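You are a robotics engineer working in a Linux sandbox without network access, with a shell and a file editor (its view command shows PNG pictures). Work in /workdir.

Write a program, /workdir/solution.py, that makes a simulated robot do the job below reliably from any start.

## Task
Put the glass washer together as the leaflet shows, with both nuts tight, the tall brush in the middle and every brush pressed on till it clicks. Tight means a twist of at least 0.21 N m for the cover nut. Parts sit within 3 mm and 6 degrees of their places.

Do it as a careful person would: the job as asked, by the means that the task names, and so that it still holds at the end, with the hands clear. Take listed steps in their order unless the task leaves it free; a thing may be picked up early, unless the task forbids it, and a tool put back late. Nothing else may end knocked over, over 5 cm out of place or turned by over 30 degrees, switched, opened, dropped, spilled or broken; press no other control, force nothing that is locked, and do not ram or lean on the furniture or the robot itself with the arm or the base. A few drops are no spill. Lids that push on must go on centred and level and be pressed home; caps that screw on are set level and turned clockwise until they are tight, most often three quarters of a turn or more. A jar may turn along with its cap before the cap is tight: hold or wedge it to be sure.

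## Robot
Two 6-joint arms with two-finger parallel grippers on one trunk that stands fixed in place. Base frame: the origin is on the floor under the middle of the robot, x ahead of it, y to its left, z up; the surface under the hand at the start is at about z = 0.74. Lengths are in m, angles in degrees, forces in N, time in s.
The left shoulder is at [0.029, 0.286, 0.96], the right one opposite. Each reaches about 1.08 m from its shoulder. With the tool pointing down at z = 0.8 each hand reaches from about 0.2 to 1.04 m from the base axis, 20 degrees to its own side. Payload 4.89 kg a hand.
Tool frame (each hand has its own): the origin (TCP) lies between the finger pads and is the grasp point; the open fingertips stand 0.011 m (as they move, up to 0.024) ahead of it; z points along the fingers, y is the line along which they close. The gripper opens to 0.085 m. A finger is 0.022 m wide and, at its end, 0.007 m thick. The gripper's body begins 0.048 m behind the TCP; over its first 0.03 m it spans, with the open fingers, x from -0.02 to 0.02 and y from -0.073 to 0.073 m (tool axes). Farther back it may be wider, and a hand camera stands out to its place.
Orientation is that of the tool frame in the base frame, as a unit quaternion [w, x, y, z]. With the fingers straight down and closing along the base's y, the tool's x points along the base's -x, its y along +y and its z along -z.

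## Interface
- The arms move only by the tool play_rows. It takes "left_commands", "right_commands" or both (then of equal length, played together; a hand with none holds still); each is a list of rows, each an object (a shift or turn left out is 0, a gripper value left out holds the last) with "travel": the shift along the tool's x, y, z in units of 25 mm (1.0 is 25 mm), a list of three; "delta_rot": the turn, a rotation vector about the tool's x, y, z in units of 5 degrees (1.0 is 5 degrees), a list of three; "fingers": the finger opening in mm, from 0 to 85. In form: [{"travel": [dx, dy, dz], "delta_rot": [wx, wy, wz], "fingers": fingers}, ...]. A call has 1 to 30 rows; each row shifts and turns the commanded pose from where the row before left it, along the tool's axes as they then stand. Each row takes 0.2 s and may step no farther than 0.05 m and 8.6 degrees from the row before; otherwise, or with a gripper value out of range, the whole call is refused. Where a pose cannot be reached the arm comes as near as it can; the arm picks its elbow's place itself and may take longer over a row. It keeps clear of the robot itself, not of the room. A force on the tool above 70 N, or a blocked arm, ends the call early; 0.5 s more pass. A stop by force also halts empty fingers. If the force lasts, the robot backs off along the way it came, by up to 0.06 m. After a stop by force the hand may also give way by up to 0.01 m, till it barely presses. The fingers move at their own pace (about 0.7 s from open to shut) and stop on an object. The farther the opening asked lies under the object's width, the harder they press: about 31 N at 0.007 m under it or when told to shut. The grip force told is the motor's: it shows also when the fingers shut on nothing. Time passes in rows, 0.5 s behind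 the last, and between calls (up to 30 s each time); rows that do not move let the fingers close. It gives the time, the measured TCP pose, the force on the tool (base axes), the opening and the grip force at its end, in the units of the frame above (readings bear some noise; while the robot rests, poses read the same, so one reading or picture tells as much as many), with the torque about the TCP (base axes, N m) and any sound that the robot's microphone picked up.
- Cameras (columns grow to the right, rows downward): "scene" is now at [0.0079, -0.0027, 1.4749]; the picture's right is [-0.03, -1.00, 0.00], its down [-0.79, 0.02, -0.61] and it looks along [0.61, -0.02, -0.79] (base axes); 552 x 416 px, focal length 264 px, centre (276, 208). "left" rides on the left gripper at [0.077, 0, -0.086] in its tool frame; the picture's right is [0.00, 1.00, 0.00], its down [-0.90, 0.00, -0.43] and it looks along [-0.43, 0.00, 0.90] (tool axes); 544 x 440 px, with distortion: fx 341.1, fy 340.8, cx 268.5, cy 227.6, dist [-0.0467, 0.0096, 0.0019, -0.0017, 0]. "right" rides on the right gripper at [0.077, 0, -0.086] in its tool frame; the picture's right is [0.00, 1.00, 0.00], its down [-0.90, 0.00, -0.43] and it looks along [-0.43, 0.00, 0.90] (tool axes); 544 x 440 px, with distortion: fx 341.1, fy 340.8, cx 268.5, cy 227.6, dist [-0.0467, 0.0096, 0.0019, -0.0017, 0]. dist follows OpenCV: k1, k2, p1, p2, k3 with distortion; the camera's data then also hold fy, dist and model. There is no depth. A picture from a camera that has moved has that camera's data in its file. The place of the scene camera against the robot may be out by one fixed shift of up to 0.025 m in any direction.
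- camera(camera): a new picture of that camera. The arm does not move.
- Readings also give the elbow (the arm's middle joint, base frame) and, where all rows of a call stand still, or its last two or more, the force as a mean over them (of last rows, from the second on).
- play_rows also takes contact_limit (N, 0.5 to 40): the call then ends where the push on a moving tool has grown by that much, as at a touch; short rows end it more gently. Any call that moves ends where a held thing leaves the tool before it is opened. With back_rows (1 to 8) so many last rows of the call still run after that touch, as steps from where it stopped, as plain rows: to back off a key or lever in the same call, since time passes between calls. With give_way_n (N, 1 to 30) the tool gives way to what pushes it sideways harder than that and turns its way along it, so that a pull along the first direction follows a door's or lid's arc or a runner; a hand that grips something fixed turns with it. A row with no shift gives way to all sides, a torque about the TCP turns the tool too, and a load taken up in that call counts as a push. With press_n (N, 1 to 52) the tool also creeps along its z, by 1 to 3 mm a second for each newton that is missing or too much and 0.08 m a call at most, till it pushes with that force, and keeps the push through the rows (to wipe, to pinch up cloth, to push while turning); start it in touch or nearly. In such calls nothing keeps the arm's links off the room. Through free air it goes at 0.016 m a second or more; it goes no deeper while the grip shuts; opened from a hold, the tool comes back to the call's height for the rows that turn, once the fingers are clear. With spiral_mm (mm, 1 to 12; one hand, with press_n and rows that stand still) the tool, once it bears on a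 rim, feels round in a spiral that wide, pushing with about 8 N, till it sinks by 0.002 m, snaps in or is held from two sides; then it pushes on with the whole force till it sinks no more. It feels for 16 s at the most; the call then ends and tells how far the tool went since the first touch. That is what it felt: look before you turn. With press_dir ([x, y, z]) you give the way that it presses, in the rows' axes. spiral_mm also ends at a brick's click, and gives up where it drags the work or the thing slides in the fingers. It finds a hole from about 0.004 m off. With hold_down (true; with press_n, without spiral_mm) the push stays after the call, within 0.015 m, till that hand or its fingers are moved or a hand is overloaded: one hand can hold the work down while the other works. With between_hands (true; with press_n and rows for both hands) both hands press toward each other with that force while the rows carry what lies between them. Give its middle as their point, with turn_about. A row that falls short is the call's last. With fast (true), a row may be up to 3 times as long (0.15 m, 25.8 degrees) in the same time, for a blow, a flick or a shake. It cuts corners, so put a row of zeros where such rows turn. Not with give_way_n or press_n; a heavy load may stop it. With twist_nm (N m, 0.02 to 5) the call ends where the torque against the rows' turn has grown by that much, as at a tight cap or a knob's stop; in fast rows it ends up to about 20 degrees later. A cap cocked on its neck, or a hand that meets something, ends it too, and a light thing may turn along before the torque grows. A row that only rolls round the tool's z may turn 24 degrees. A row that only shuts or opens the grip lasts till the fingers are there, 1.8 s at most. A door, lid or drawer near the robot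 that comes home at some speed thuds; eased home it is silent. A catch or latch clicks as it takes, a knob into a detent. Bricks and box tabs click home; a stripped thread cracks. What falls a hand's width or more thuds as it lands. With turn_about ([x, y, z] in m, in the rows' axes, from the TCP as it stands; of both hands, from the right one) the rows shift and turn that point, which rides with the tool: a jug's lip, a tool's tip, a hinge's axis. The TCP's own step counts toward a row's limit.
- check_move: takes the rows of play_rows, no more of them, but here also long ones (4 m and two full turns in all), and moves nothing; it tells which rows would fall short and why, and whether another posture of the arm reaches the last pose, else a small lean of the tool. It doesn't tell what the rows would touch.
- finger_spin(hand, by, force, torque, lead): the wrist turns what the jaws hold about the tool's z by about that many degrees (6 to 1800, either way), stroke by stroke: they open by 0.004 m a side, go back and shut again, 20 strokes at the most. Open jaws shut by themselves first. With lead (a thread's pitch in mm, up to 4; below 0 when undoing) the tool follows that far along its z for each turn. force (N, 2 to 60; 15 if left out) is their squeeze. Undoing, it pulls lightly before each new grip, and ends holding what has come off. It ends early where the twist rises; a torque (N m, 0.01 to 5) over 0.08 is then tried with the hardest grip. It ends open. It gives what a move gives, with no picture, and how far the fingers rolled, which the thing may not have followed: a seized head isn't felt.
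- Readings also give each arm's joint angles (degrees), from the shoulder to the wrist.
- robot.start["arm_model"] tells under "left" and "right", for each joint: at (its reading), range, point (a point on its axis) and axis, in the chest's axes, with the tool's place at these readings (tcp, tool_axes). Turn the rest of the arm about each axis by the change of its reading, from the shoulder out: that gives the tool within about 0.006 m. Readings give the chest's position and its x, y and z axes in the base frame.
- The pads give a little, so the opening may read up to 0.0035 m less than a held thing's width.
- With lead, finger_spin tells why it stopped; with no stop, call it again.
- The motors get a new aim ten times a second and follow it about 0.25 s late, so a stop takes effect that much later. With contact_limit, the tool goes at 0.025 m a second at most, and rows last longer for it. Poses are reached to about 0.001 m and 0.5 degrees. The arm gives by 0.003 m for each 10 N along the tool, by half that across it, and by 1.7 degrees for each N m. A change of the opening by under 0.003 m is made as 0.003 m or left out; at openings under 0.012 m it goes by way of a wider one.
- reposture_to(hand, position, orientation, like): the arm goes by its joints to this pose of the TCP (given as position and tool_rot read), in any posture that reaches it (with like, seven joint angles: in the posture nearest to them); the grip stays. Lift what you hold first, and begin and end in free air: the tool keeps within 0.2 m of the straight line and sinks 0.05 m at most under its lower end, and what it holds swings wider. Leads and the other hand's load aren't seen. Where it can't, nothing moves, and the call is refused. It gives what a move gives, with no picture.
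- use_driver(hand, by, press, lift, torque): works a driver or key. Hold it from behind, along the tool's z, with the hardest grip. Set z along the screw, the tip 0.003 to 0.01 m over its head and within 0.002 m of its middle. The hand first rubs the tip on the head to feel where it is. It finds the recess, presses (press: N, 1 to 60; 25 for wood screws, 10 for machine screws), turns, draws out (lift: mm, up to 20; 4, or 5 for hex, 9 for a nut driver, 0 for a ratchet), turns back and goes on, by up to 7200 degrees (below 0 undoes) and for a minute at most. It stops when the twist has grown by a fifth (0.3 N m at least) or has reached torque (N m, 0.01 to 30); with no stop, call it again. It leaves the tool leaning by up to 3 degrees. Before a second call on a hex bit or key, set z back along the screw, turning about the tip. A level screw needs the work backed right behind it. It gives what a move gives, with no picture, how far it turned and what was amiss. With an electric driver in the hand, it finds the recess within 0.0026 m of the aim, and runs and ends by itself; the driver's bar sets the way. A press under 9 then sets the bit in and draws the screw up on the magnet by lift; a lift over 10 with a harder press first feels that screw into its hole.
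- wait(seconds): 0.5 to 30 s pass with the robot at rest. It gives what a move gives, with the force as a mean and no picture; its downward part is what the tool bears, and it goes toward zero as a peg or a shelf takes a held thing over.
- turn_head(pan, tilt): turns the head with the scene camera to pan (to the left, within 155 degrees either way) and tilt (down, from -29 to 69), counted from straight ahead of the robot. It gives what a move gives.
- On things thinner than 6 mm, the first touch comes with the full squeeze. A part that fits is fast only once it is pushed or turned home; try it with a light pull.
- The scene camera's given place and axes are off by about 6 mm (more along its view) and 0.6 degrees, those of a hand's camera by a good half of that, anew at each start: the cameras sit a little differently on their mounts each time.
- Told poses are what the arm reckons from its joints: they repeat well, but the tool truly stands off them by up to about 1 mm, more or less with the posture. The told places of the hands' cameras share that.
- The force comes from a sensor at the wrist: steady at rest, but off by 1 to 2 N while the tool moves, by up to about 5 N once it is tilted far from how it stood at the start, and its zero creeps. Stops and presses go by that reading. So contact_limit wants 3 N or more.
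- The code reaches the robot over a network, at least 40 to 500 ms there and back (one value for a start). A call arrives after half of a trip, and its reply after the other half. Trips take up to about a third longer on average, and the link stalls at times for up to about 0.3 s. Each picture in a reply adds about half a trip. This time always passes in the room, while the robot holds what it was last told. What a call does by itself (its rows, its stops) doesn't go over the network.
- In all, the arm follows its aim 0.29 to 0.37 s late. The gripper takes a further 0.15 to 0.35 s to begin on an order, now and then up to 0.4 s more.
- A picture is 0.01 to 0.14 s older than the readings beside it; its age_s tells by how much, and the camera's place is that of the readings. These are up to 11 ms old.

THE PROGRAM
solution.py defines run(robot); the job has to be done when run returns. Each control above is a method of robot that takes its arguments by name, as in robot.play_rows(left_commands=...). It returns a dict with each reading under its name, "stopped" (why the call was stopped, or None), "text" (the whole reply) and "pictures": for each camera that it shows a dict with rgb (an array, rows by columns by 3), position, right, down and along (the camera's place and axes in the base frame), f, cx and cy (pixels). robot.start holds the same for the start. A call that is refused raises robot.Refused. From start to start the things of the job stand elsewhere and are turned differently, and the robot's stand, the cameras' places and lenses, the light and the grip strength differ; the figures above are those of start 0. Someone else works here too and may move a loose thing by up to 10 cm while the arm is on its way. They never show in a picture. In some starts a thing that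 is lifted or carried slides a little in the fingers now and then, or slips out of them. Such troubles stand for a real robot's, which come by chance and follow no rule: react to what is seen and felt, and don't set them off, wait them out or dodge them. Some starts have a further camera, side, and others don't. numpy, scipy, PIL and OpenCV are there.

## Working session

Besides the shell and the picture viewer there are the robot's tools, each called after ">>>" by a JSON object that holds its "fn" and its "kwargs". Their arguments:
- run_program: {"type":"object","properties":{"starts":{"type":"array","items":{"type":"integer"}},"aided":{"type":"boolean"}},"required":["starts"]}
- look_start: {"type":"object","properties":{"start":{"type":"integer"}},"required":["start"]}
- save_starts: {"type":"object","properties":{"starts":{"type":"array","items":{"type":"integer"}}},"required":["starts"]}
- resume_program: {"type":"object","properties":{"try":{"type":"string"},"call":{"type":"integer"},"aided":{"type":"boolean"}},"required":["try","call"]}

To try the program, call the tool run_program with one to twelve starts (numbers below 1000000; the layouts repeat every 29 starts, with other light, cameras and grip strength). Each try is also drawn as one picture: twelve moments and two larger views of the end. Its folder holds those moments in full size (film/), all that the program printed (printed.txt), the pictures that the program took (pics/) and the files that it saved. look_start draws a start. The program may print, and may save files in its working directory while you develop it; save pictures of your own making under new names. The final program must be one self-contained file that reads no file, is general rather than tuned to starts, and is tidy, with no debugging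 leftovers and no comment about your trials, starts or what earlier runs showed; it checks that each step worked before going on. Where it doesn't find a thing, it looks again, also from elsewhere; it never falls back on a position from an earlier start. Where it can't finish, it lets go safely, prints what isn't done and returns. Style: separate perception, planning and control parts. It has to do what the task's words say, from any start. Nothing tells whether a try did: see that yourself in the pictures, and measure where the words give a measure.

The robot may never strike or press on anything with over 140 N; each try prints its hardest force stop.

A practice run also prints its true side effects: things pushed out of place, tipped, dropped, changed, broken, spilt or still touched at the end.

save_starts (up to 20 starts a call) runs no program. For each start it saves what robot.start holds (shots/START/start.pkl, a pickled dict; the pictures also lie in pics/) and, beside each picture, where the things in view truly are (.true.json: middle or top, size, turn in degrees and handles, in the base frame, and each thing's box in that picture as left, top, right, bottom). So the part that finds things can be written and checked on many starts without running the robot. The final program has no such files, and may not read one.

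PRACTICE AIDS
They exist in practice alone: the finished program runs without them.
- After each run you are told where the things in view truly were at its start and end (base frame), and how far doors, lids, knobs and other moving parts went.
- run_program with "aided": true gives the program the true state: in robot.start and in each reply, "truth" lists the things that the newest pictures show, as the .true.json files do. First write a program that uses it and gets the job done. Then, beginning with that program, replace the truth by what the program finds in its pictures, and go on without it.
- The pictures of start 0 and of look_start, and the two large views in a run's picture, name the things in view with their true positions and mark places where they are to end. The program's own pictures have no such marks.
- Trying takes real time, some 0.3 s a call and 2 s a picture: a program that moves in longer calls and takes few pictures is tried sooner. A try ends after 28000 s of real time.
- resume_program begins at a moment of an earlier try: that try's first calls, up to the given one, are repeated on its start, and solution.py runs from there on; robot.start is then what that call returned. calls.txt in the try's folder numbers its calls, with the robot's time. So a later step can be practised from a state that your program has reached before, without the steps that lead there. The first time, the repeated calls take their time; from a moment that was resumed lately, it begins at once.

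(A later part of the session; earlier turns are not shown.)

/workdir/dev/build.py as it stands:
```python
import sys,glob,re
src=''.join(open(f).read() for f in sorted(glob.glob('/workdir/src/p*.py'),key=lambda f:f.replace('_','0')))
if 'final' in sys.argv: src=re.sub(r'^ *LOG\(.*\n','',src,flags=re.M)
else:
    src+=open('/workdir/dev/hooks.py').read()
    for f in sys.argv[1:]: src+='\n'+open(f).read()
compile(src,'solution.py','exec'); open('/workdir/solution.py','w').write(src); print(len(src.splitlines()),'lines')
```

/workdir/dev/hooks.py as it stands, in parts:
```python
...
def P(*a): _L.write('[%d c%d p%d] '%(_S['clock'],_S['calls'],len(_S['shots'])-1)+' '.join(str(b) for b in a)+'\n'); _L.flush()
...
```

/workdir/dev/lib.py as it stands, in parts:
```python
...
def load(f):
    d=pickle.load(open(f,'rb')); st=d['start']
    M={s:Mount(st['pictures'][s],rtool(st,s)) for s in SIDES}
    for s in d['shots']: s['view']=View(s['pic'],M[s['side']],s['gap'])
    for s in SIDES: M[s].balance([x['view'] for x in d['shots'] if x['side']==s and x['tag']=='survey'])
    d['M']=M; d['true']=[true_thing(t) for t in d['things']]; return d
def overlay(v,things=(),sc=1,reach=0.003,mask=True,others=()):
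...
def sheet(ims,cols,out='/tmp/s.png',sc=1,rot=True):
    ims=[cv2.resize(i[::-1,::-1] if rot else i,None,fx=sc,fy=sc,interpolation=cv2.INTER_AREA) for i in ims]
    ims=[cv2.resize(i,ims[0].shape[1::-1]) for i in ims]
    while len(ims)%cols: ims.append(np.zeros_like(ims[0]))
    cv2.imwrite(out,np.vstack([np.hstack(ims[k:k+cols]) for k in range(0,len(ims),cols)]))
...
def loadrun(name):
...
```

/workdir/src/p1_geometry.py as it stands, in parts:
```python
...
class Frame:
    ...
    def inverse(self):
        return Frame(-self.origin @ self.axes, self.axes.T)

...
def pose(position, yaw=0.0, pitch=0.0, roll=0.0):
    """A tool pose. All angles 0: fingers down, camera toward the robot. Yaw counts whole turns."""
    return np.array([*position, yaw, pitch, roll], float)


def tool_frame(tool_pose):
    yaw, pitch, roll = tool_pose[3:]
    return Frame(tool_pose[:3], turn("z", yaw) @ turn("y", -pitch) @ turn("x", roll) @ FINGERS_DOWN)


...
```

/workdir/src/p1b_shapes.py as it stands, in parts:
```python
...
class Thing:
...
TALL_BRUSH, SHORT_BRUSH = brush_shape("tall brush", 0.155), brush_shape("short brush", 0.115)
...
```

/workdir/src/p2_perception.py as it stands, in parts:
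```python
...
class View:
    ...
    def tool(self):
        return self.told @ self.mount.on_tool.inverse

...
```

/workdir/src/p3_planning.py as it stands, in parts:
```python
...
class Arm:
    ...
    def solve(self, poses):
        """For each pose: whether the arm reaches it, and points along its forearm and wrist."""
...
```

>>> {"fn": "run_program", "kwargs": {"starts": [0,4,1,2,5,6,7,8,28,13], "aided": true}}

```text
start 0: the program ran to its end; ended at 943 s after 384 calls; force stops 0; side effects: none; picture: runs/015_start0/film.png
truly, at the start (base frame, m): glass washer base middle [0.571, -0.046, 0.767], turned -113.0 degrees; brush gear middle [0.606, 0.212, 0.769], turned 31.0 degrees; brush gear middle [0.42, 0.182, 0.769], turned 33.0 degrees; brush gear middle [0.603, -0.405, 0.769], turned 18.0 degrees; brush gear middle [0.436, -0.252, 0.769], turned 178.0 degrees; brush gear middle [0.551, -0.252, 0.769], turned -56.0 degrees; gear cover middle [0.476, 0.398, 0.753], turned 172.0 degrees; tall brush middle [0.459, -0.461, 0.766], turned 164.0 degrees; short brush middle [0.785, -0.424, 0.766], turned -38.0 degrees; short brush middle [0.676, -0.27, 0.766], turned 37.0 degrees; short brush middle [0.673, 0.368, 0.766], turned 2.0 degrees; short brush middle [0.702, 0.51, 0.766], turned 52.0 degrees; cover nut middle [0.375, 0.091, 0.749], turned 6.0 degrees; cover nut middle [0.772, -0.213, 0.749], turned 178.0 degrees; leaflet middle [0.918, 0.031, 0.873], turned -90.0 degrees
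truly, at the end (base frame, m): glass washer base middle [0.571, -0.046, 0.767], turned -113.0 degrees; brush gear middle [0.597, -0.111, 0.789], turned -12.0 degrees; gear cover middle [0.571, -0.045, 0.785], turned -113.0 degrees; tall brush middle [0.571, -0.046, 0.878], turned -90.0 degrees; short brush middle [0.636, -0.019, 0.858], turned -89.0 degrees; short brush middle [0.506, -0.072, 0.858], turned -89.0 degrees; short brush middle [0.597, -0.111, 0.858], turned 46.0 degrees; short brush middle [0.544, 0.019, 0.858], turned 45.0 degrees; cover nut middle [0.542, -0.115, 0.785], turned -159.0 degrees

start 4: the program ran to its end; ended at 1054 s after 379 calls; force stops 0; side effects: none; picture: runs/015_start4/film.png
truly, at the start (base frame, m): glass washer base middle [0.47, -0.068, 0.767], turned -86.0 degrees; brush gear middle [0.637, -0.055, 0.769], turned 6.0 degrees; brush gear middle [0.4, 0.346, 0.769], turned 153.0 degrees; brush gear middle [0.734, -0.392, 0.769], turned 163.0 degrees; brush gear middle [0.31, -0.186, 0.769], turned -163.0 degrees; brush gear middle [0.278, -0.011, 0.769], turned -9.0 degrees; gear cover middle [0.554, 0.156, 0.753], turned -9.0 degrees; tall brush middle [0.517, -0.468, 0.766], turned 49.0 degrees; short brush middle [0.37, -0.475, 0.766], turned 64.0 degrees; short brush middle [0.405, -0.33, 0.766], turned 11.0 degrees; short brush middle [0.6, 0.327, 0.798], turned -71.0 degrees; short brush middle [0.5, 0.35, 0.798], turned -109.0 degrees; cover nut middle [0.543, -0.212, 0.749], turned -50.0 degrees; cover nut middle [0.592, -0.323, 0.749], turned 43.0 degrees; leaflet middle [0.812, -0.042, 0.873], turned -88.0 degrees
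truly, at the end (base frame, m): glass washer base middle [0.47, -0.068, 0.767], turned -86.0 degrees; brush gear middle [0.522, -0.115, 0.789], turned 138.0 degrees; brush gear middle [0.417, -0.022, 0.789], turned 152.0 degrees; gear cover middle [0.469, -0.068, 0.785], turned -86.0 degrees; tall brush middle [0.47, -0.068, 0.878], turned -91.0 degrees; short brush middle [0.522, -0.115, 0.858], turned -106.0 degrees; short brush middle [0.417, -0.022, 0.858], turned -106.0 degrees; short brush middle [0.424, -0.121, 0.858], turned -41.0 degrees; short brush middle [0.516, -0.016, 0.858], turned -93.0 degrees; cover nut middle [0.465, 0.007, 0.785], turned 12.0 degrees; cover nut middle [0.474, -0.143, 0.785], turned 51.0 degrees

start 1: the program ran to its end; ended at 1194 s after 461 calls; force stops 0; side effects: none; picture: runs/015_start1/film.png
truly, at the start (base frame, m): glass washer base middle [0.389, -0.126, 0.767], turned 95.0 degrees; brush gear middle [0.372, 0.077, 0.769], turned 159.0 degrees; brush gear middle [0.355, 0.276, 0.769], turned 52.0 degrees; brush gear middle [0.793, -0.282, 0.769], turned 143.0 degrees; brush gear middle [0.461, -0.331, 0.769], turned 176.0 degrees; brush gear middle [0.718, -0.435, 0.769], turned 23.0 degrees; gear cover middle [0.595, 0.129, 0.753], turned 87.0 degrees; tall brush middle [0.511, -0.54, 0.766], turned 47.0 degrees; short brush middle [0.591, -0.388, 0.766], turned -46.0 degrees; short brush middle [0.586, -0.269, 0.766], turned 13.0 degrees; short brush middle [0.63, 0.347, 0.766], turned 150.0 degrees; short brush middle [0.391, 0.409, 0.766], turned -61.0 degrees; cover nut middle [0.593, -0.072, 0.749], turned 107.0 degrees; cover nut middle [0.527, -0.061, 0.749], turned 77.0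 degrees; leaflet middle [0.865, 0.042, 0.873], turned -97.0 degrees
truly, at the end (base frame, m): glass washer base middle [0.388, -0.125, 0.767], turned 96.0 degrees; brush gear middle [0.442, -0.17, 0.789], turned 38.0 degrees; brush gear middle [0.432, -0.071, 0.789], turned 175.0 degrees; brush gear middle [0.388, -0.126, 0.789], turned 177.0 degrees; brush gear middle [0.343, -0.18, 0.789], turned 53.0 degrees; gear cover middle [0.387, -0.126, 0.785], turned 96.0 degrees; tall brush middle [0.388, -0.126, 0.878], turned -86.0 degrees; short brush middle [0.442, -0.17, 0.858], turned -106.0 degrees; short brush middle [0.333, -0.081, 0.858], turned -105.0 degrees; short brush middle [0.432, -0.071, 0.858], turned 111.0 degrees; short brush middle [0.343, -0.18, 0.858], turned 123.0 degrees; cover nut middle [0.38, -0.051, 0.785], turned 128.0 degrees; cover nut middle [0.395, -0.2, 0.785], turned -92.0 degrees

start 2: the program ran to its end; ended at 1824 s after 852 calls; force stops 0; side effects: none; picture: runs/015_start2/film.png
truly, at the start (base frame, m): glass washer base middle [0.571, -0.006, 0.767], turned -91.0 degrees; brush gear middle [0.724, 0.062, 0.769], turned -168.0 degrees; brush gear middle [0.414, -0.147, 0.769], turned 8.0 degrees; brush gear middle [0.528, -0.283, 0.769], turned -135.0 degrees; gear cover middle [0.664, 0.229, 0.753], turned -81.0 degrees; tall brush middle [0.657, -0.467, 0.766], turned 78.0 degrees; short brush middle [0.482, -0.407, 0.766], turned 44.0 degrees; short brush middle [0.683, -0.198, 0.766], turned 162.0 degrees; short brush middle [0.805, 0.407, 0.766], turned -139.0 degrees; short brush middle [0.609, 0.416, 0.766], turned -102.0 degrees; cover nut middle [0.742, -0.298, 0.749], turned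 55.0 degrees; cover nut middle [0.75, -0.12, 0.749], turned -180.0 degrees; leaflet middle [0.903, 0.091, 0.873], turned -90.0 degrees
truly, at the end (base frame, m): glass washer base middle [0.571, -0.007, 0.767], turned -90.0 degrees; brush gear middle [0.521, -0.056, 0.789], turned 132.0 degrees; brush gear middle [0.62, -0.057, 0.789], turned 99.0 degrees; brush gear middle [0.571, -0.007, 0.789], turned -168.0 degrees; brush gear middle [0.621, 0.042, 0.789], turned 24.0 degrees; brush gear middle [0.521, 0.043, 0.789], turned -150.0 degrees; gear cover middle [0.571, -0.007, 0.785], turned -90.0 degrees; short brush middle [0.482, -0.407, 0.766], turned 44.0 degrees; short brush middle [0.683, -0.198, 0.766], turned 162.0 degrees; short brush middle [0.609, 0.416, 0.766], turned -102.0 degrees; cover nut middle [0.571, 0.068, 0.786], turned 112.0 degrees; cover nut middle [0.571, -0.082, 0.785], turned -158.0 degrees
Stopped: no nut is to be seen. Not done: nut 2, the tall brush, short brush 1, short brush 2, short brush 3, short brush 4.

start 5: the program ran to its end; ended at 1015 s after 388 calls; force stops 0; side effects: none; picture: runs/015_start5/film.png
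truly, at the start (base frame, m): glass washer base middle [0.56, -0.098, 0.767], turned -89.0 degrees; brush gear middle [0.904, -0.396, 0.769], turned 112.0 degrees; brush gear middle [0.714, -0.412, 0.769], turned -38.0 degrees; gear cover middle [0.67, 0.125, 0.753], turned -87.0 degrees; tall brush middle [0.496, -0.629, 0.766], turned -53.0 degrees; short brush middle [0.548, -0.459, 0.766], turned 139.0 degrees; short brush middle [0.76, -0.125, 0.766], turned -41.0 degrees; short brush middle [0.697, 0.313, 0.766], turned 51.0 degrees; cover nut middle [0.785, -0.262, 0.749], turned 154.0 degrees; cover nut middle [0.774, -0.029, 0.749], turned -17.0 degrees; leaflet middle [0.943, -0.039, 0.873], turned -88.0 degrees
truly, at the end (base frame, m): glass washer base middle [0.558, -0.1, 0.767], turned -89.0 degrees; brush gear middle [0.509, -0.151, 0.789], turned 129.0 degrees; brush gear middle [0.609, -0.148, 0.789], turned -56.0 degrees; gear cover middle [0.558, -0.1, 0.785], turned -89.0 degrees; tall brush middle [0.559, -0.1, 0.878], turned -90.0 degrees; short brush middle [0.609, -0.148, 0.858], turned -106.0 degrees; short brush middle [0.509, -0.151, 0.858], turned -76.0 degrees; short brush middle [0.606, -0.049, 0.858], turned 106.0 degrees; short brush middle [0.507, -0.052, 0.858], turned 76.0 degrees; cover nut middle [0.56, -0.175, 0.785], turned 162.0 degrees

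start 6: the program ran to its end; ended at 1143 s after 466 calls; force stops 0; side effects: none; picture: runs/015_start6/film.png
truly, at the start (base frame, m): glass washer base middle [0.46, 0.05, 0.767], turned -90.0 degrees; brush gear middle [0.563, 0.428, 0.769], turned -101.0 degrees; brush gear middle [0.694, -0.263, 0.769], turned -1.0 degrees; gear cover middle [0.579, 0.26, 0.753], turned 175.0 degrees; tall brush middle [0.62, -0.37, 0.766], turned 15.0 degrees; short brush middle [0.445, -0.243, 0.766], turned 121.0 degrees; short brush middle [0.562, -0.176, 0.766], turned 166.0 degrees; short brush middle [0.732, 0.404, 0.766], turned 89.0 degrees; short brush middle [0.456, 0.466, 0.766], turned -77.0 degrees; cover nut middle [0.595, -0.075, 0.749], turned 95.0 degrees; cover nut middle [0.639, 0.031, 0.749], turned 85.0 degrees; leaflet middle [0.819, 0.017, 0.873], turned -86.0 degrees
truly, at the end (base frame, m): glass washer base middle [0.459, 0.05, 0.767], turned -90.0 degrees; brush gear middle [0.41, 0.099, 0.789], turned 52.0 degrees; gear cover middle [0.459, 0.05, 0.785], turned 90.0 degrees; tall brush middle [0.459, 0.05, 0.878], turned -89.0 degrees; short brush middle [0.509, 0.0, 0.858], turned -106.0 degrees; short brush middle [0.409, 0.001, 0.858], turned -69.0 degrees; short brush middle [0.929, -0.369, 0.766], turned 164.0 degrees; short brush middle [0.509, 0.099, 0.858], turned 104.0 degrees; cover nut middle [0.459, -0.025, 0.785], turned 117.0 degrees; cover nut middle [0.459, 0.125, 0.785], turned 62.0 degrees
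Stopped: the right hand did not get there: out of reach. Not done: short brush 4.

start 7: the program ran to its end; ended at 1096 s after 396 calls; force stops 0; side effects: none; picture: runs/015_start7/film.png
truly, at the start (base frame, m): glass washer base middle [0.527, 0.032, 0.767], turned 102.0 degrees; brush gear middle [0.487, 0.469, 0.769], turned -69.0 degrees; brush gear middle [0.51, 0.268, 0.769], turned 180.0 degrees; brush gear middle [0.726, -0.153, 0.769], turned -175.0 degrees; brush gear middle [0.646, -0.477, 0.769], turned 174.0 degrees; brush gear middle [0.429, -0.266, 0.769], turned -111.0 degrees; gear cover middle [0.678, 0.276, 0.753], turned -93.0 degrees; tall brush middle [0.684, -0.359, 0.766], turned 9.0 degrees; short brush middle [0.572, -0.26, 0.766], turned 85.0 degrees; short brush middle [0.764, -0.25, 0.766], turned -141.0 degrees; short brush middle [0.645, 0.464, 0.766], turned -114.0 degrees; short brush middle [0.4, 0.269, 0.766], turned 140.0 degrees; cover nut middle [0.773, 0.038, 0.749], turned 79.0 degrees; cover nut middle [0.783, -0.029, 0.749], turned -1.0 degrees
truly, at the end (base frame, m): glass washer base middle [0.527, 0.033, 0.767], turned 102.0 degrees; brush gear middle [0.527, 0.032, 0.789], turned 174.0 degrees; gear cover middle [0.528, 0.033, 0.785], turned -79.0 degrees; tall brush middle [0.527, 0.032, 0.878], turned -89.0 degrees; short brush middle [0.488, -0.026, 0.858], turned -61.0 degrees; short brush middle [0.566, 0.091, 0.858], turned -60.0 degrees; short brush middle [0.585, -0.006, 0.858], turned 74.0 degrees; short brush middle [0.468, 0.072, 0.858], turned 89.0 degrees

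start 8: the program ran to its end; ended at 1236 s after 424 calls; force stops 0; side effects: none; picture: runs/015_start8/film.png
truly, at the start (base frame, m): glass washer base middle [0.666, 0.042, 0.767], turned 10.0 degrees; brush gear middle [0.443, 0.209, 0.769], turned -104.0 degrees; brush gear middle [0.394, 0.103, 0.769], turned -169.0 degrees; brush gear middle [0.852, -0.221, 0.769], turned -100.0 degrees; brush gear middle [0.498, 0.048, 0.769], turned 100.0 degrees; brush gear middle [0.465, -0.161, 0.769], turned 14.0 degrees; gear cover middle [0.679, 0.274, 0.753], turned -87.0 degrees; tall brush middle [0.669, -0.36, 0.766], turned 172.0 degrees; short brush middle [0.43, -0.452, 0.766], turned 138.0 degrees; short brush middle [0.585, -0.218, 0.766], turned -154.0 degrees; short brush middle [0.601, 0.441, 0.766], turned 82.0 degrees; short brush middle [0.456, 0.338, 0.766], turned 114.0 degrees; cover nut middle [0.471, -0.064, 0.749], turned 176.0 degrees; cover nut middle [0.751, -0.175, 0.749], turned -135.0 degrees; leaflet middle [0.905, 0.169, 0.873], turned -88.0 degrees
truly, at the end (base frame, m): glass washer base middle [0.666, 0.042, 0.767], turned 10.0 degrees; gear cover middle [0.666, 0.042, 0.785], turned 10.0 degrees; tall brush middle [0.666, 0.042, 0.878], turned -90.0 degrees; short brush middle [0.609, 0.082, 0.858], turned -111.0 degrees; short brush middle [0.625, -0.015, 0.858], turned -61.0 degrees; short brush middle [0.707, 0.099, 0.858], turned -155.0 degrees; short brush middle [0.723, 0.002, 0.858], turned 75.0 degrees; cover nut middle [0.592, 0.029, 0.785], turned -110.0 degrees

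start 28: the program ran to its end; ended at 702 s after 321 calls; force stops 0; side effects: none; picture: runs/015_start28/film.png
truly, at the start (base frame, m): glass washer base middle [0.447, -0.1, 0.767], turned -86.0 degrees; brush gear middle [0.645, -0.029, 0.769], turned 93.0 degrees; brush gear middle [0.667, -0.304, 0.769], turned 101.0 degrees; brush gear middle [0.412, -0.261, 0.769], turned 85.0 degrees; gear cover middle [0.517, 0.148, 0.753], turned 0.0 degrees; tall brush middle [0.336, -0.566, 0.766], turned -108.0 degrees; short brush middle [0.498, -0.514, 0.766], turned -137.0 degrees; short brush middle [0.484, -0.385, 0.766], turned 20.0 degrees; short brush middle [0.635, 0.333, 0.766], turned -149.0 degrees; cover nut middle [0.319, -0.365, 0.749], turned 19.0 degrees; cover nut middle [0.667, -0.209, 0.749], turned 78.0 degrees; leaflet middle [0.817, 0.015, 0.873], turned -91.0 degrees
truly, at the end (base frame, m): glass washer base middle [0.446, -0.101, 0.767], turned -86.0 degrees; brush gear middle [0.492, -0.048, 0.789], turned 108.0 degrees; brush gear middle [0.446, -0.101, 0.789], turned 28.0 degrees; brush gear middle [0.394, -0.055, 0.789], turned 87.0 degrees; brush gear middle [0.4, -0.153, 0.789], turned -180.0 degrees; brush gear middle [0.499, -0.147, 0.789], turned 70.0 degrees; gear cover middle [0.446, -0.101, 0.785], turned -86.0 degrees; tall brush middle [0.336, -0.566, 0.766], turned -108.0 degrees; short brush middle [0.484, -0.385, 0.766], turned 20.0 degrees; short brush middle [0.635, 0.333, 0.766], turned -149.0 degrees; short brush middle [0.402, 0.383, 0.766], turned -108.0 degrees; cover nut middle [0.319, -0.365, 0.749], turned 19.0 degrees; cover nut middle [0.451, -0.176, 0.785], turned 82.0 degrees
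Stopped: the right hand was stopped: out of reach. Not done: nut 2, the tall brush, short brush 1, short brush 2, short brush 3, short brush 4.

start 13: the program ran to its end; ended at 1131 s after 420 calls; force stops 0; side effects: none; picture: runs/015_start13/film.png
truly, at the start (base frame, m): glass washer base middle [0.623, -0.053, 0.767], turned -96.0 degrees; brush gear middle [0.446, 0.151, 0.769], turned -12.0 degrees; brush gear middle [0.415, -0.087, 0.769], turned -9.0 degrees; brush gear middle [0.456, 0.025, 0.769], turned -114.0 degrees; gear cover middle [0.62, 0.176, 0.753], turned -92.0 degrees; tall brush middle [0.399, -0.433, 0.766], turned -17.0 degrees; short brush middle [0.597, -0.524, 0.766], turned -31.0 degrees; short brush middle [0.792, -0.312, 0.766], turned 114.0 degrees; short brush middle [0.673, 0.356, 0.798], turned -64.0 degrees; short brush middle [0.426, 0.315, 0.766], turned 23.0 degrees; cover nut middle [0.599, -0.304, 0.749], turned -44.0 degrees; cover nut middle [0.7, -0.436, 0.749], turned -13.0 degrees; leaflet middle [0.848, 0.042, 0.873], turned -88.0 degrees
truly, at the end (base frame, m): glass washer base middle [0.622, -0.053, 0.767], turned -96.0 degrees; brush gear middle [0.568, -0.098, 0.789], turned 6.0 degrees; brush gear middle [0.666, -0.108, 0.789], turned -144.0 degrees; gear cover middle [0.621, -0.054, 0.785], turned -96.0 degrees; tall brush middle [0.622, -0.054, 0.878], turned -100.0 degrees; short brush middle [0.568, -0.098, 0.858], turned -72.0 degrees; short brush middle [0.666, -0.108, 0.858], turned -120.0 degrees; short brush middle [0.577, 0.001, 0.858], turned -80.0 degrees; short brush middle [0.676, -0.009, 0.858], turned 104.0 degrees; cover nut middle [0.614, -0.128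, 0.785], turned 147.0 degrees
```

```bash
cd /workdir && for n in 0 4 1 5 7 8 13 2 6 28; do echo "== $n"; grep -E "TROUBLE|  !|END|Trace|logfail" runs/015_start$n/log.txt | grep -v "heard snap" | cut -c1-330 | head -24; done
```

```text
== 0
[942 c384 p74] END todo [] real 689 cpu 28
== 4
[191 c99 p27] TROUBLE the gear was not where it had been seen
[976 c335 p68] TROUBLE the short brush was not where it had been seen
[1053 c379 p76] END todo [] real 810 cpu 30
== 1
[285 c162 p38] TROUBLE the cover was not gripped
[293 c168 p40] TROUBLE the cover was not where it had been seen
[1097 c407 p82]   ! stopped in row 6 (left hand): the held thing left the tool; the commanded pose is now the measured one | heard thud  ['left_commands']
[1097 c407 p82] TROUBLE the left hand did not get there: stopped in row 6 (left hand): the held thing left the tool; the commanded pose is now the measured one
[1194 c461 p95] END todo [] real 892 cpu 35
== 5
[156 c97 p27] TROUBLE the gear was not where it had been seen
[1014 c388 p76] END todo [] real 772 cpu 28
== 7
[325 c178 p43] TROUBLE the nut was not where it had been seen
[1095 c396 p76] END todo [] real 771 cpu 29
== 8
[1043 c335 p66]   ! stopped in row 18 (left hand): the held thing left the tool; the commanded pose is now the measured one | heard thud  ['left_commands']
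[1043 c335 p66] TROUBLE the left hand did not get there: stopped in row 18 (left hand): the held thing left the tool; the commanded pose is now the measured one
[1235 c424 p84] END todo [] real 877 cpu 30
== 13
[971 c333 p66]   ! stopped in row 5 (left hand): the held thing left the tool; the commanded pose is now the measured one | heard thud  ['left_commands']
[971 c333 p66] TROUBLE the left hand did not get there: stopped in row 5 (left hand): the held thing left the tool; the commanded pose is now the measured one
[1130 c420 p84] END todo [] real 848 cpu 30
== 2
[574 c209 p44] TROUBLE nut 2 does not get tight
[951 c342 p82] TROUBLE no nut is to be seen
[1125 c444 p116] TROUBLE no nut is to be seen
[1298 c546 p150] TROUBLE no nut is to be seen
[1470 c648 p184] TROUBLE no nut is to be seen
[1646 c750 p218] TROUBLE no nut is to be seen
[1823 c852 p252] TROUBLE no nut is to be seen
[1823 c852 p252] END todo ['nut 2', 'the tall brush', 'short brush 1', 'short brush 2', 'short brush 3', 'short brush 4'] real 1102 cpu 108
== 6
[1101 c439 p96] TROUBLE the short brush does not sit in the fingers as it should
[1107 c441 p96]   !  | heard thud  ['left_commands']
[1138 c462 p104]   !  | heard None | reach ['right_commands']
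[1138 c462 p104] TROUBLE the right hand did not get there: out of reach
[1139 c463 p104]   !  | heard None | reach ['right_commands']
[1139 c463 p104] TROUBLE the right hand did not get there: out of reach
[1141 c464 p104]   !  | heard None | reach ['right_commands']
[1141 c464 p104] TROUBLE the right hand did not get there: out of reach
[1142 c465 p104]   !  | heard None | reach ['right_commands']
[1142 c465 p104] TROUBLE the right hand did not get there: out of reach
[1143 c466 p104]   !  | heard None | reach ['right_commands']
[1143 c466 p104] TROUBLE the right hand did not get there: out of reach
[1143 c466 p104] END todo ['short brush 4'] real 902 cpu 44
== 28
[674 c296 p78]   !  | heard None | reach ['right_commands']
[674 c296 p78] TROUBLE the right hand was stopped: out of reach
[680 c301 p79]   !  | heard None | reach ['right_commands']
[680 c301 p79] TROUBLE the right hand was stopped: out of reach
[685 c306 p80]   !  | heard None | reach ['right_commands']
[685 c306 p80] TROUBLE the right hand was stopped: out of reach
[691 c311 p81]   !  | heard None | reach ['right_commands']
[691 c311 p81] TROUBLE the right hand was stopped: out of reach
[696 c316 p82]   !  | heard None | reach ['right_commands']
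[696 c316 p82] TROUBLE the right hand was stopped: out of reach
[702 c321 p83]   !  | heard None | reach ['right_commands']
[702 c321 p83] TROUBLE the right hand was stopped: out of reach
[702 c321 p83] END todo ['nut 2', 'the tall brush', 'short brush 1', 'short brush 2', 'short brush 3', 'short brush 4'] real 532 cpu 36
```

View /workdir/runs/015_start0/film.png

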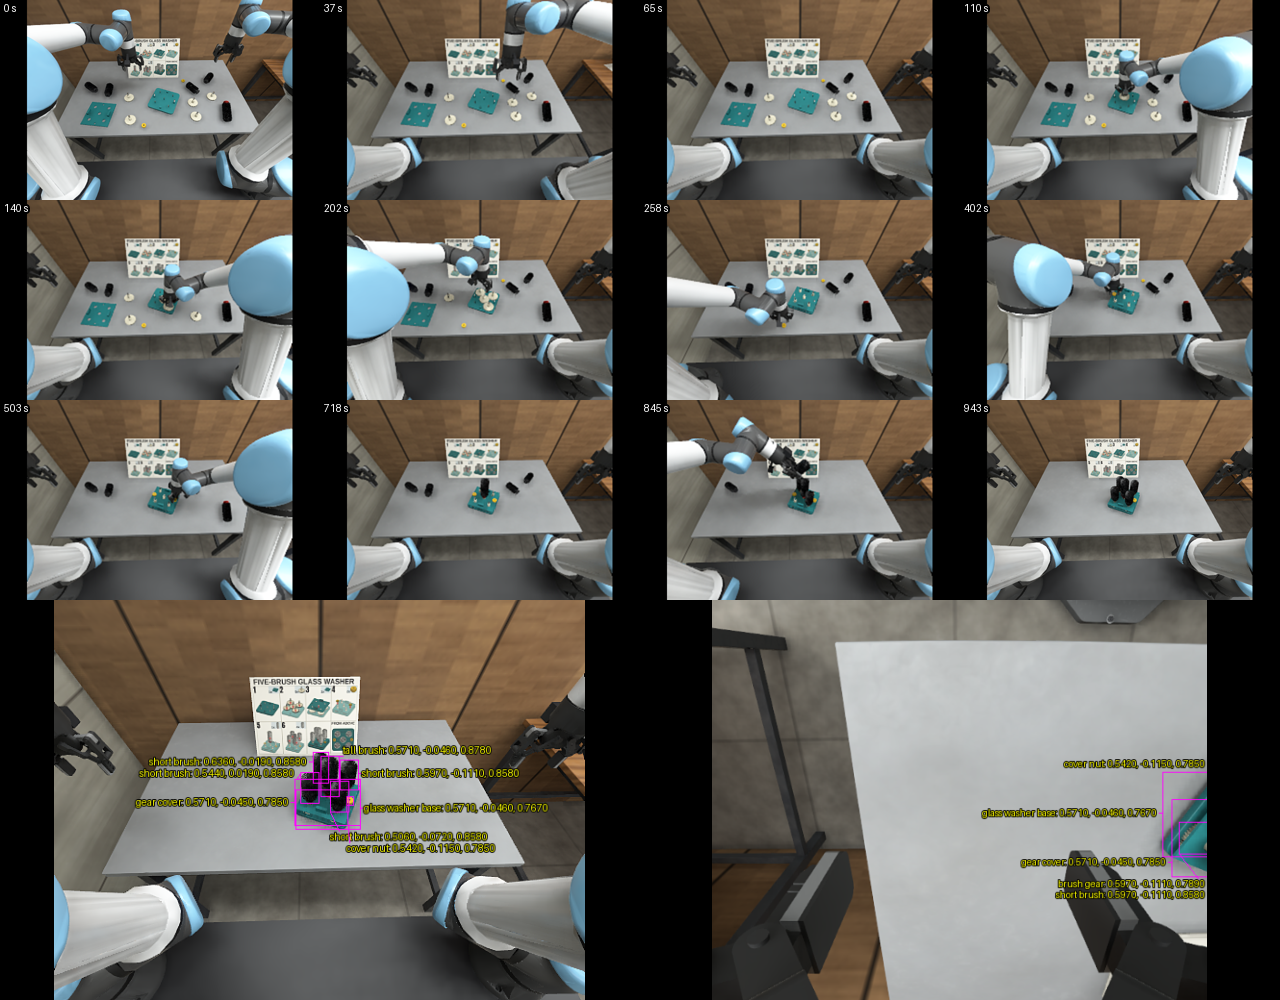

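```bash
cd /workdir && c() { sed -E 's/ +/ /g; s/the force on the tool changed.*/FC/; s/it sank and bears again.*/SANK/' | cut -c1-190; }; echo == 2; awk '/done . the cover/{f=1} f' runs/015_start2/log.txt | head -26 | c; echo == 1; grep -n "cover" runs/015_start1/log.txt | c;  grep -B5 -A4 "held thing left" runs/015_start1/log.txt | c | head -12; echo == 6; grep -B8 -A3 "does not sit" runs/015_start6/log.txt | c; echo == 28; grep -B3 -A2 -m2 "reach" runs/015_start28/log.txt | c; echo == 8; grep -B3 -A3 -m1 "held thing left" runs/015_start8/log.txt | c;  echo == 13; grep -B3 -A3 -m1 "held thing left" runs/015_start13/log.txt | c
```

```text
== 2
[326 c170 p41] done L the cover
[335 c173 p42] pre R nut [0.743, -0.299, 0.748] moved [0.1 1.7] sc 1.00/1.00 yaw 0 op 46 TRUE d=[-1. 0.8 0.5] tilt 0
[343 c177 p43] gripped R [-0.3 0.4 26.2] ax [ 0. -0. -57.3] sc 1.00/0.50 gap 28.4 TRUE d=[-1.1 0.8 0.5] tilt 0
[351 c181 p44] held R [-0.5 0.3 26.6] ax [ 0. -0. -57.3] d [-0.2 -0.1 0.4] sc 1.00/0.50 gap 28.4 TRUE d=[-1.6 -0.6 -0.2] tilt 1
[351 c181 p44] base R [-0.3 -0.1] 0.01 sc 0.77/0.11
[355 c183 p44] touch R [-0.7 0.1 11.4] [ 0.2 -0. 0.3] F [-1.2 1.8 -1. ] T [-0.04 -0.02 0. ] FC
[386 c184 p44] screw R [-0.8 0.2 2.7] [-0.3 0.2 0.2] F [ 0. 0.8 -0.2] T [-0.1 -0.01 -0.01] 360.0 4
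[417 c186 p44] screw R [-1.1 0. 2.6] [0.2 0.2 0.3] F [ 0.1 0.7 -0.4] T [-0.1 0.03 0. ] 360.0 4
[451 c188 p44] screw R [-0.8 0.4 1.8] [-0. 0.1 0.2] F [-0.3 0.4 -0.4] T [-0.06 -0.06 0. ] 360.0 4
[482 c190 p44] screw R [-0.8 0.2 1.9] [0.1 0. 0.6] F [ 0. 1.2 -0.3] T [-0.16 0. -0.01] 360.0 4
[514 c192 p44] screw R [-0.8 0.2 1.7] [-0.4 0.2 1. ] F [-0.2 1.1 -0.6] T [-0.14 -0.02 0.01] 360.0 4
[547 c194 p44] screw R [ 0.2 -0.7 5. ] [20.1 0.3 1.9] F [ 0. 0.7 -0.1] T [-0.1 -0.01 0.01] the grip shut on nothing 340.0 3
[554 c198 p44] screw R [0. 0.2 4.7] [0.2 0.2 0.1] F [ 0.2 1. -0.8] T [-0.13 0.02 0. ] the jaws are shut, and hold nothing 0.0 0
[558 c200 p44] screw R [0. 0.2 4.7] [-0.3 0.3 0. ] F [ 0.1 1.1 -0.7] T [-0.16 0.01 0. ] the jaws are shut, and hold nothing 0.0 0
[562 c202 p44] screw R [0. 0.3 4.7] [-0.3 -0.3 0.1] F [-0.1 1.2 -0.5] T [-0.15 -0.02 0.01] the jaws are shut, and hold nothing 0.0 0
[565 c204 p44] screw R [ 0.5 -0.4 4.9] [ 0.3 0.1 -0.3] F [ 0.1 1.5 -0.6] T [-0.19 0. 0.01] the jaws are shut, and hold nothing 0.0 0
[569 c206 p44] screw R [-0.8 -0.4 5.1] [ 0.2 -0.3 0.2] F [-0.1 0.8 -0.3] T [-0.1 -0.02 0. ] the jaws are shut, and hold nothing 0.0 0
[573 c208 p44] screw R [-0.1 0. 4.8] [-0.3 0.2 0.2] F [ 0. 1.4 -0.6] T [-0.18 0. 0. ] the jaws are shut, and hold nothing 0.0 0
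[574 c209 p44] TROUBLE nut 2 does not get tight
[579 c212 p45] pre R nut [0.751, -0.121, 0.748] moved [-0.8 0.7] sc 1.00/1.00 yaw 0 op 46 TRUE d=[-1.1 1.1 0.5] tilt 0
[586 c216 p46] gripped R [-0.4 0.4 26.3] ax [ 0.1 0.2 -57.3] sc 1.00/0.50 gap 28.4 TRUE d=[-1.4 1. 0.5] tilt 0
[594 c220 p47] held R [-0.3 0.3 26.3] ax [ 0.1 0.2 -57.3] d [ 0. -0. 0.] sc 0.90/0.50 gap 28.4 TRUE d=[-1.1 0.1 -0.2] tilt 0
[594 c220 p47] base R [-0.2 0.5] 0.39 sc 1.00/0.14
[598 c222 p47] touch R [-0.1 0.7 8.4] [-0.2 -0. 0.1] F [-0.2 2.1 0.8] T [-0.22 -0.05 0. ] FC
[619 c223 p47] screw R [-0.4 -0.2 -1.2] [-179.6 0. 0. ] F [ 0. 1.1 -0.2] T [-0.16 -0.02 0. ] 360.0 3
[646 c225 p47] screw R [-0.4 -0.3 -2.3] [-180. 0.5 -0.5] F [-0.1 1. 0.2] T [-0.13 -0.04 -0.01] 360.0 3
== 1
38:[276 c157 p38] pre L cover [0.595, 0.128, 0.753] moved [-0.1 -0.7] sc 0.95/0.84 yaw 87 op 34 TRUE d=[0.4 1.1 0. ] tilt 0
39:[285 c162 p38] TROUBLE the cover was not gripped
40:[288 c165 p39] pre L cover [0.603, 0.139, 0.753] moved [ 8. 11.1] sc 0.06/0.82 yaw 87 op 34 TRUE d=[49.4 52. 0. ] tilt 0
41:[293 c168 p40] TROUBLE the cover was not where it had been seen
42:[299 c171 p41] pre L cover [0.652, 0.191, 0.753] moved [ 0.2 -0.5] sc 0.94/0.85 yaw 84 op 34 TRUE d=[0.2 0.2 0. ] tilt 0
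48:[322 c186 p44] done L the cover
[1064 c390 p79] press R z 0.8936 F [-2.1 2.1 20.4] snap 
[1070 c396 p80] after R [-0.1 0.8] -0.06 sc 1.00/0.22 part [-0.3 0.2] sc 1.00/0.38
[1070 c396 p80] done R short brush 2
[1080 c399 p81] pre L short brush [0.63, 0.347, 0.766] moved [ 0.8 -0.3] sc 0.84/0.72 yaw 150 op 72 TRUE d=[-0.1 -0.2 0. ] tilt 90
[1086 c403 p82] gripped L [45.5 -1. 1.7] ax [-57.3 0.9 0.4] sc 0.73/0.24 gap 51.5 TRUE d=[-0.6 0.2 0. ] tilt 90
[1097 c407 p82] ! stopped in row 6 (left hand): the held thing left the tool; the commanded pose is now the measured one | heard thud ['left_commands']
[1097 c407 p82] TROUBLE the left hand did not get there: stopped in row 6 (left hand): the held thing left the tool; the commanded pose is now the measured one
[1140 c434 p91] pre L short brush [0.358, 0.048, 0.766] moved [-0.5 -0.1] sc 0.91/0.71 yaw -36 op 72 TRUE d=[-0. 0.2 0. ] tilt 90
[1147 c438 p92] gripped L [45.7 -0. 1.8] ax [-57.3 0.2 0.2] sc 0.81/0.23 gap 51.2 TRUE d=[ 0.2 -0.9 0. ] tilt 90
[1154 c442 p93] held L [45.2 -0.2 2.3] ax [-57.3 0.2 0.1] d [-0.5 -0.2 0.5] sc 0.95/0.24 gap 51.2 TRUE d=[-1. 0.6 -0.1] tilt 45
[1175 c450 p94] held R [ 0.7 -0.1 95. ] ax [ -0.1 -0.2 -57.3] d [ 0.7 -0.1 1.9] sc 0.63/0.38 gap 51.5 TRUE d=[-0.1 -0.2 1.8] tilt 0
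== 6
[1065 c420 p92] touch R [0.1 0.6 2.8] [-0.2 -0.1 0.2] F [ 0.2 -0.6 1.1] T [0.1 0. 0.01] FC
[1067 c421 p92] ! | heard snap ['right_commands']
[1067 c421 p92] press R z 0.8932 F [-2. -2.1 23. ] snap 
[1074 c427 p93] after R [0.7 0.5] -0.03 sc 0.99/0.23 part [4.3 3.9] sc 0.94/0.18
[1074 c427 p93] done R short brush 3
[1083 c430 p94] pre L short brush [0.732, 0.404, 0.766] moved [ 0.7 -0.9] sc 0.92/0.71 yaw 89 op 72 TRUE d=[-0.2 0.1 0. ] tilt 90
[1089 c434 p95] gripped L [44.7 -0.9 1.8] ax [-57.3 1. 0. ] sc 0.91/0.25 gap 51.5 TRUE d=[-0.1 -0.1 0. ] tilt 90
[1101 c439 p96] held L [46.4 -1.4 3.3] ax [-57.3 1. 0.1] d [ 1.6 -0.5 1.5] sc 0.20/0.22 gap 44.6 TRUE d=[ 0.5 -11.7 -28.7] tilt 45
[1101 c439 p96] TROUBLE the short brush does not sit in the fingers as it should
[1107 c441 p96] ! | heard thud ['left_commands']
[1138 c462 p104] ! | heard None | reach ['right_commands']
[1138 c462 p104] TROUBLE the right hand did not get there: out of reach
== 28
[555 c219 p53] after R [-0.6 -0. ] -0.16 sc 0.91/0.37 part [-0.1 -0.4] sc 0.95/1.00
[555 c219 p53] done R nut 1
[672 c294 p78] pre R nut [0.319, -0.365, 0.748] moved [-0.1 0.7] sc 0.95/1.00 yaw 0 op 46 TRUE d=[0.1 0.3 0.5] tilt 0
[674 c296 p78] ! | heard None | reach ['right_commands']
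[674 c296 p78] TROUBLE the right hand was stopped: out of reach
[677 c299 p79] pre R nut [0.319, -0.366, 0.748] moved [-0. -0.3] sc 0.95/1.00 yaw 0 op 46 TRUE d=[0.1 0.6 0.5] tilt 0
[680 c301 p79] ! | heard None | reach ['right_commands']
== 8
[1017 c325 p64] done R short brush 3
[1028 c328 p65] pre L short brush [0.602, 0.442, 0.766] moved [-0.4 0.6] sc 0.94/0.71 yaw 81 op 72 TRUE d=[-0.7 -1. 0. ] tilt 90
[1035 c332 p66] gripped L [44.8 0.7 1.7] ax [-57.3 -0.4 0.3] sc 0.86/0.24 gap 51.7 TRUE d=[-0.9 -1.2 0. ] tilt 90
[1043 c335 p66] ! stopped in row 18 (left hand): the held thing left the tool; the commanded pose is now the measured one | heard thud ['left_commands']
[1043 c335 p66] TROUBLE the left hand did not get there: stopped in row 18 (left hand): the held thing left the tool; the commanded pose is now the measured one
[1051 c338 p67] pre R short brush [0.585, -0.218, 0.766] moved [0.5 0.7] sc 0.91/0.72 yaw -154 op 72 TRUE d=[-0.4 0.1 0. ] tilt 90
[1060 c342 p68] gripped R [44.3 -0.2 2.8] ax [-57.3 0.1 -0. ] sc 0.72/0.28 gap 51.7 TRUE d=[-0.2 -0.2 0. ] tilt 90
== 13
[952 c323 p64] done R short brush 3
[960 c326 p65] pre L short brush [0.672, 0.355, 0.798] moved [-0.4 1.3] sc 0.83/0.53 yaw 0 op 72 TRUE d=[0.6 0.6 0.5] tilt 0
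[966 c330 p66] gripped L [ 0.1 -0.3 93.5] ax [ -0.1 0.1 -57.3] sc 0.91/0.38 gap 52.1 TRUE d=[0.9 0.2 0.5] tilt 0
[971 c333 p66] ! stopped in row 5 (left hand): the held thing left the tool; the commanded pose is now the measured one | heard thud ['left_commands']
[971 c333 p66] TROUBLE the left hand did not get there: stopped in row 5 (left hand): the held thing left the tool; the commanded pose is now the measured one
[979 c336 p67] pre R short brush [0.791, -0.311, 0.766] moved [-0.3 0.5] sc 0.92/0.70 yaw 114 op 72 TRUE d=[ 0.7 -0.6 0. ] tilt 90
[986 c340 p68] gripped R [45. 0. 2.1] ax [-57.3 -0.2 -0.1] sc 0.92/0.27 gap 51.7 TRUE d=[ 0.8 -0.6 0. ] tilt 90
```

```bash
cd /workdir && ls runs/015_start1 && sed -n 402,410p runs/015_start1/calls.txt | cut -c1-250; sed -n 330,335p runs/015_start13/calls.txt | cut -c1-250; grep -h "pre . short" runs/015_start8/log.txt runs/015_start13/log.txt | cut -c1-70
python - <<'E'
exec(open('/workdir/dev/lib.py').read())
d=loadrun('015_start6'); V=d['V']
ims=[overlay(V[95],[Thing(SHORT_BRUSH,V[95].tool@V[96].load.frame)]),overlay(V[96],[Thing(SHORT_BRUSH,V[96].tool@V[96].load.frame)])]
d=loadrun('015_start1'); V=d['V']
ims+=[overlay(V[93],[Thing(SHORT_BRUSH,V[93].tool@V[93].load.frame)]),overlay(V[94],[Thing(SHORT_BRUSH,V[94].tool@V[94].load.frame)])]
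sheet(ims,4,sc=0.8)
E
```

```text
calls.txt
data.pkl
film
film.png
log.txt
pics
printed.txt
solution.py
402 1086.8 s play_rows
403 1086.9 s camera
404 1088.1 s play_rows
405 1089.2 s play_rows
406 1096.1 s play_rows
407 1097.8 s play_rows
408 1098.9 s play_rows
409 1102.4 s play_rows
410 1102.5 s camera
330 966.4 s camera
331 967.5 s play_rows
332 968.7 s play_rows
333 971.0 s play_rows
334 974.0 s play_rows
335 979.3 s play_rows
[888 c266 p55] pre R short brush [0.431, -0.452, 0.766] moved [ 0.5 -0
[955 c297 p60] pre L short brush [0.456, 0.339, 0.766] moved [0.2 0.1]
[1028 c328 p65] pre L short brush [0.602, 0.442, 0.766] moved [-0.4  0
[1051 c338 p67] pre R short brush [0.585, -0.218, 0.766] moved [0.5 0.
[1170 c395 p80] pre L short brush [0.369, 0.222, 0.766] moved [ 0.2 -1
[839 c265 p55] pre R short brush [0.597, -0.524, 0.766] moved [0.5 1.2
[899 c296 p60] pre L short brush [0.427, 0.315, 0.766] moved [0.5 0.4]
[960 c326 p65] pre L short brush [0.672, 0.355, 0.798] moved [-0.4  1.
[979 c336 p67] pre R short brush [0.791, -0.311, 0.766] moved [-0.3  0
[1074 c390 p80] pre L short brush [0.685, 0.248, 0.766] moved [0.4 0.6
```

View /tmp/s.png

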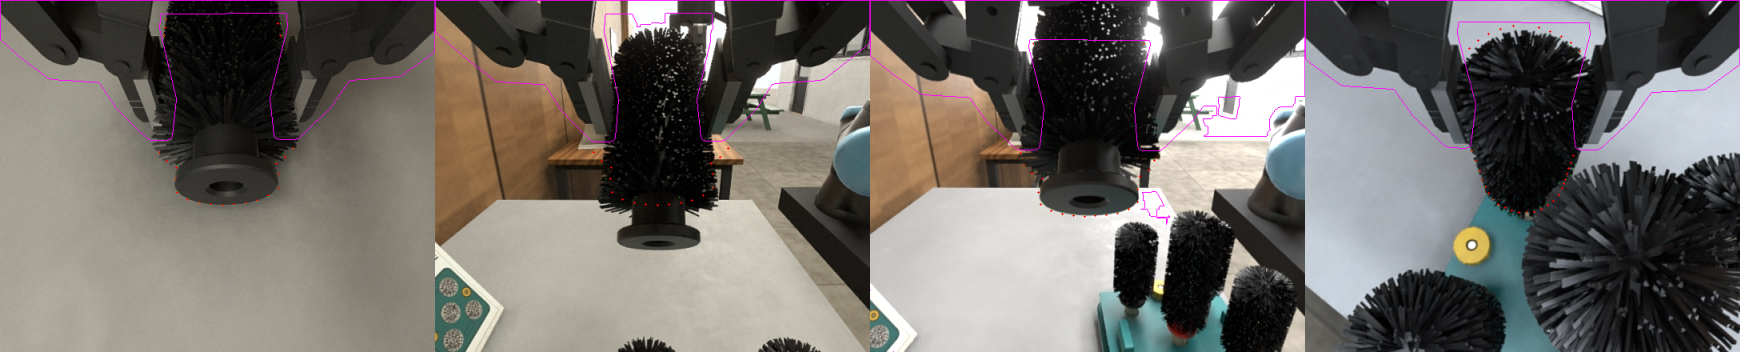

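```bash
cd /workdir && cat > dev/x_reach.py <<'E'
def run(robot):
    j=_Job(robot); h=j.hands['right']
    def chk(p):
        c=tool_frame(h.aim).inverse@tool_frame(p)
        mid=(h.aim+p)/2; fr=[tool_frame(x) for x in (h.aim,mid,p)]
        rows=[{"travel":((a.inverse@b).origin/0.025).tolist(),"delta_rot":(Rotation.from_matrix((a.inverse@b).axes).as_rotvec(degrees=True)/5).tolist()} for a,b in zip(fr,fr[1:])]
        r=robot.check_move(right_commands=rows); return r
    r=chk(pose([0.319,-0.365,0.7665],0)); P({k:v for k,v in r.items() if k!='pictures'})
    r=chk(pose([0.5,-0.365,0.7665],0)); P({k:v for k,v in r.items() if k!='pictures'})
    for x in (0.25,0.28,0.32,0.36,0.40,0.93):
      for y in (-0.55,-0.365,-0.2,0.0):
        out=[]
        for yaw in (0,90,-90):
          for z in (0.7665,0.85):
            p=pose([x,y,z],yaw); r=chk(p); out.append('%d/%d'%(h.arm.solve(np.array([p]))[0][0], 'short' not in r['text']))
        P(x,y,out,r['text'][:0])
    P(robot.start['arm_model']['right'])
E
python dev/build.py dev/x_reach.py
```

```text
1409 lines
```

>>> {"fn": "run_program", "kwargs": {"starts": [28], "aided": true}}

```text
start 28: the program ran to its end; ended at 30 s after 146 calls; force stops 0; side effects: none; picture: runs/016_start28/film.png
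truly, at the start (base frame, m): glass washer base middle [0.447, -0.1, 0.767], turned -86.0 degrees; brush gear middle [0.645, -0.029, 0.769], turned 93.0 degrees; brush gear middle [0.667, -0.304, 0.769], turned 101.0 degrees; brush gear middle [0.412, -0.261, 0.769], turned 85.0 degrees; gear cover middle [0.517, 0.148, 0.753], turned 0.0 degrees; tall brush middle [0.336, -0.566, 0.766], turned -108.0 degrees; short brush middle [0.498, -0.514, 0.766], turned -137.0 degrees; short brush middle [0.484, -0.385, 0.766], turned 20.0 degrees; short brush middle [0.635, 0.333, 0.766], turned -149.0 degrees; cover nut middle [0.319, -0.365, 0.749], turned 19.0 degrees; cover nut middle [0.667, -0.209, 0.749], turned 78.0 degrees; leaflet middle [0.817, 0.015, 0.873], turned -91.0 degrees
truly, at the end (base frame, m): glass washer base middle [0.447, -0.1, 0.767], turned -86.0 degrees; brush gear middle [0.645, -0.029, 0.769], turned 93.0 degrees; brush gear middle [0.667, -0.304, 0.769], turned 101.0 degrees; brush gear middle [0.412, -0.261, 0.769], turned 85.0 degrees; gear cover middle [0.517, 0.148, 0.753], turned 0.0 degrees; tall brush middle [0.336, -0.566, 0.766], turned -108.0 degrees; short brush middle [0.498, -0.514, 0.766], turned -137.0 degrees; short brush middle [0.484, -0.385, 0.766], turned 20.0 degrees; short brush middle [0.635, 0.333, 0.766], turned -149.0 degrees; cover nut middle [0.319, -0.365, 0.749], turned 19.0 degrees; cover nut middle [0.667, -0.209, 0.749], turned 78.0 degrees; leaflet middle [0.817, 0.015, 0.873], turned -91.0 degrees
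```

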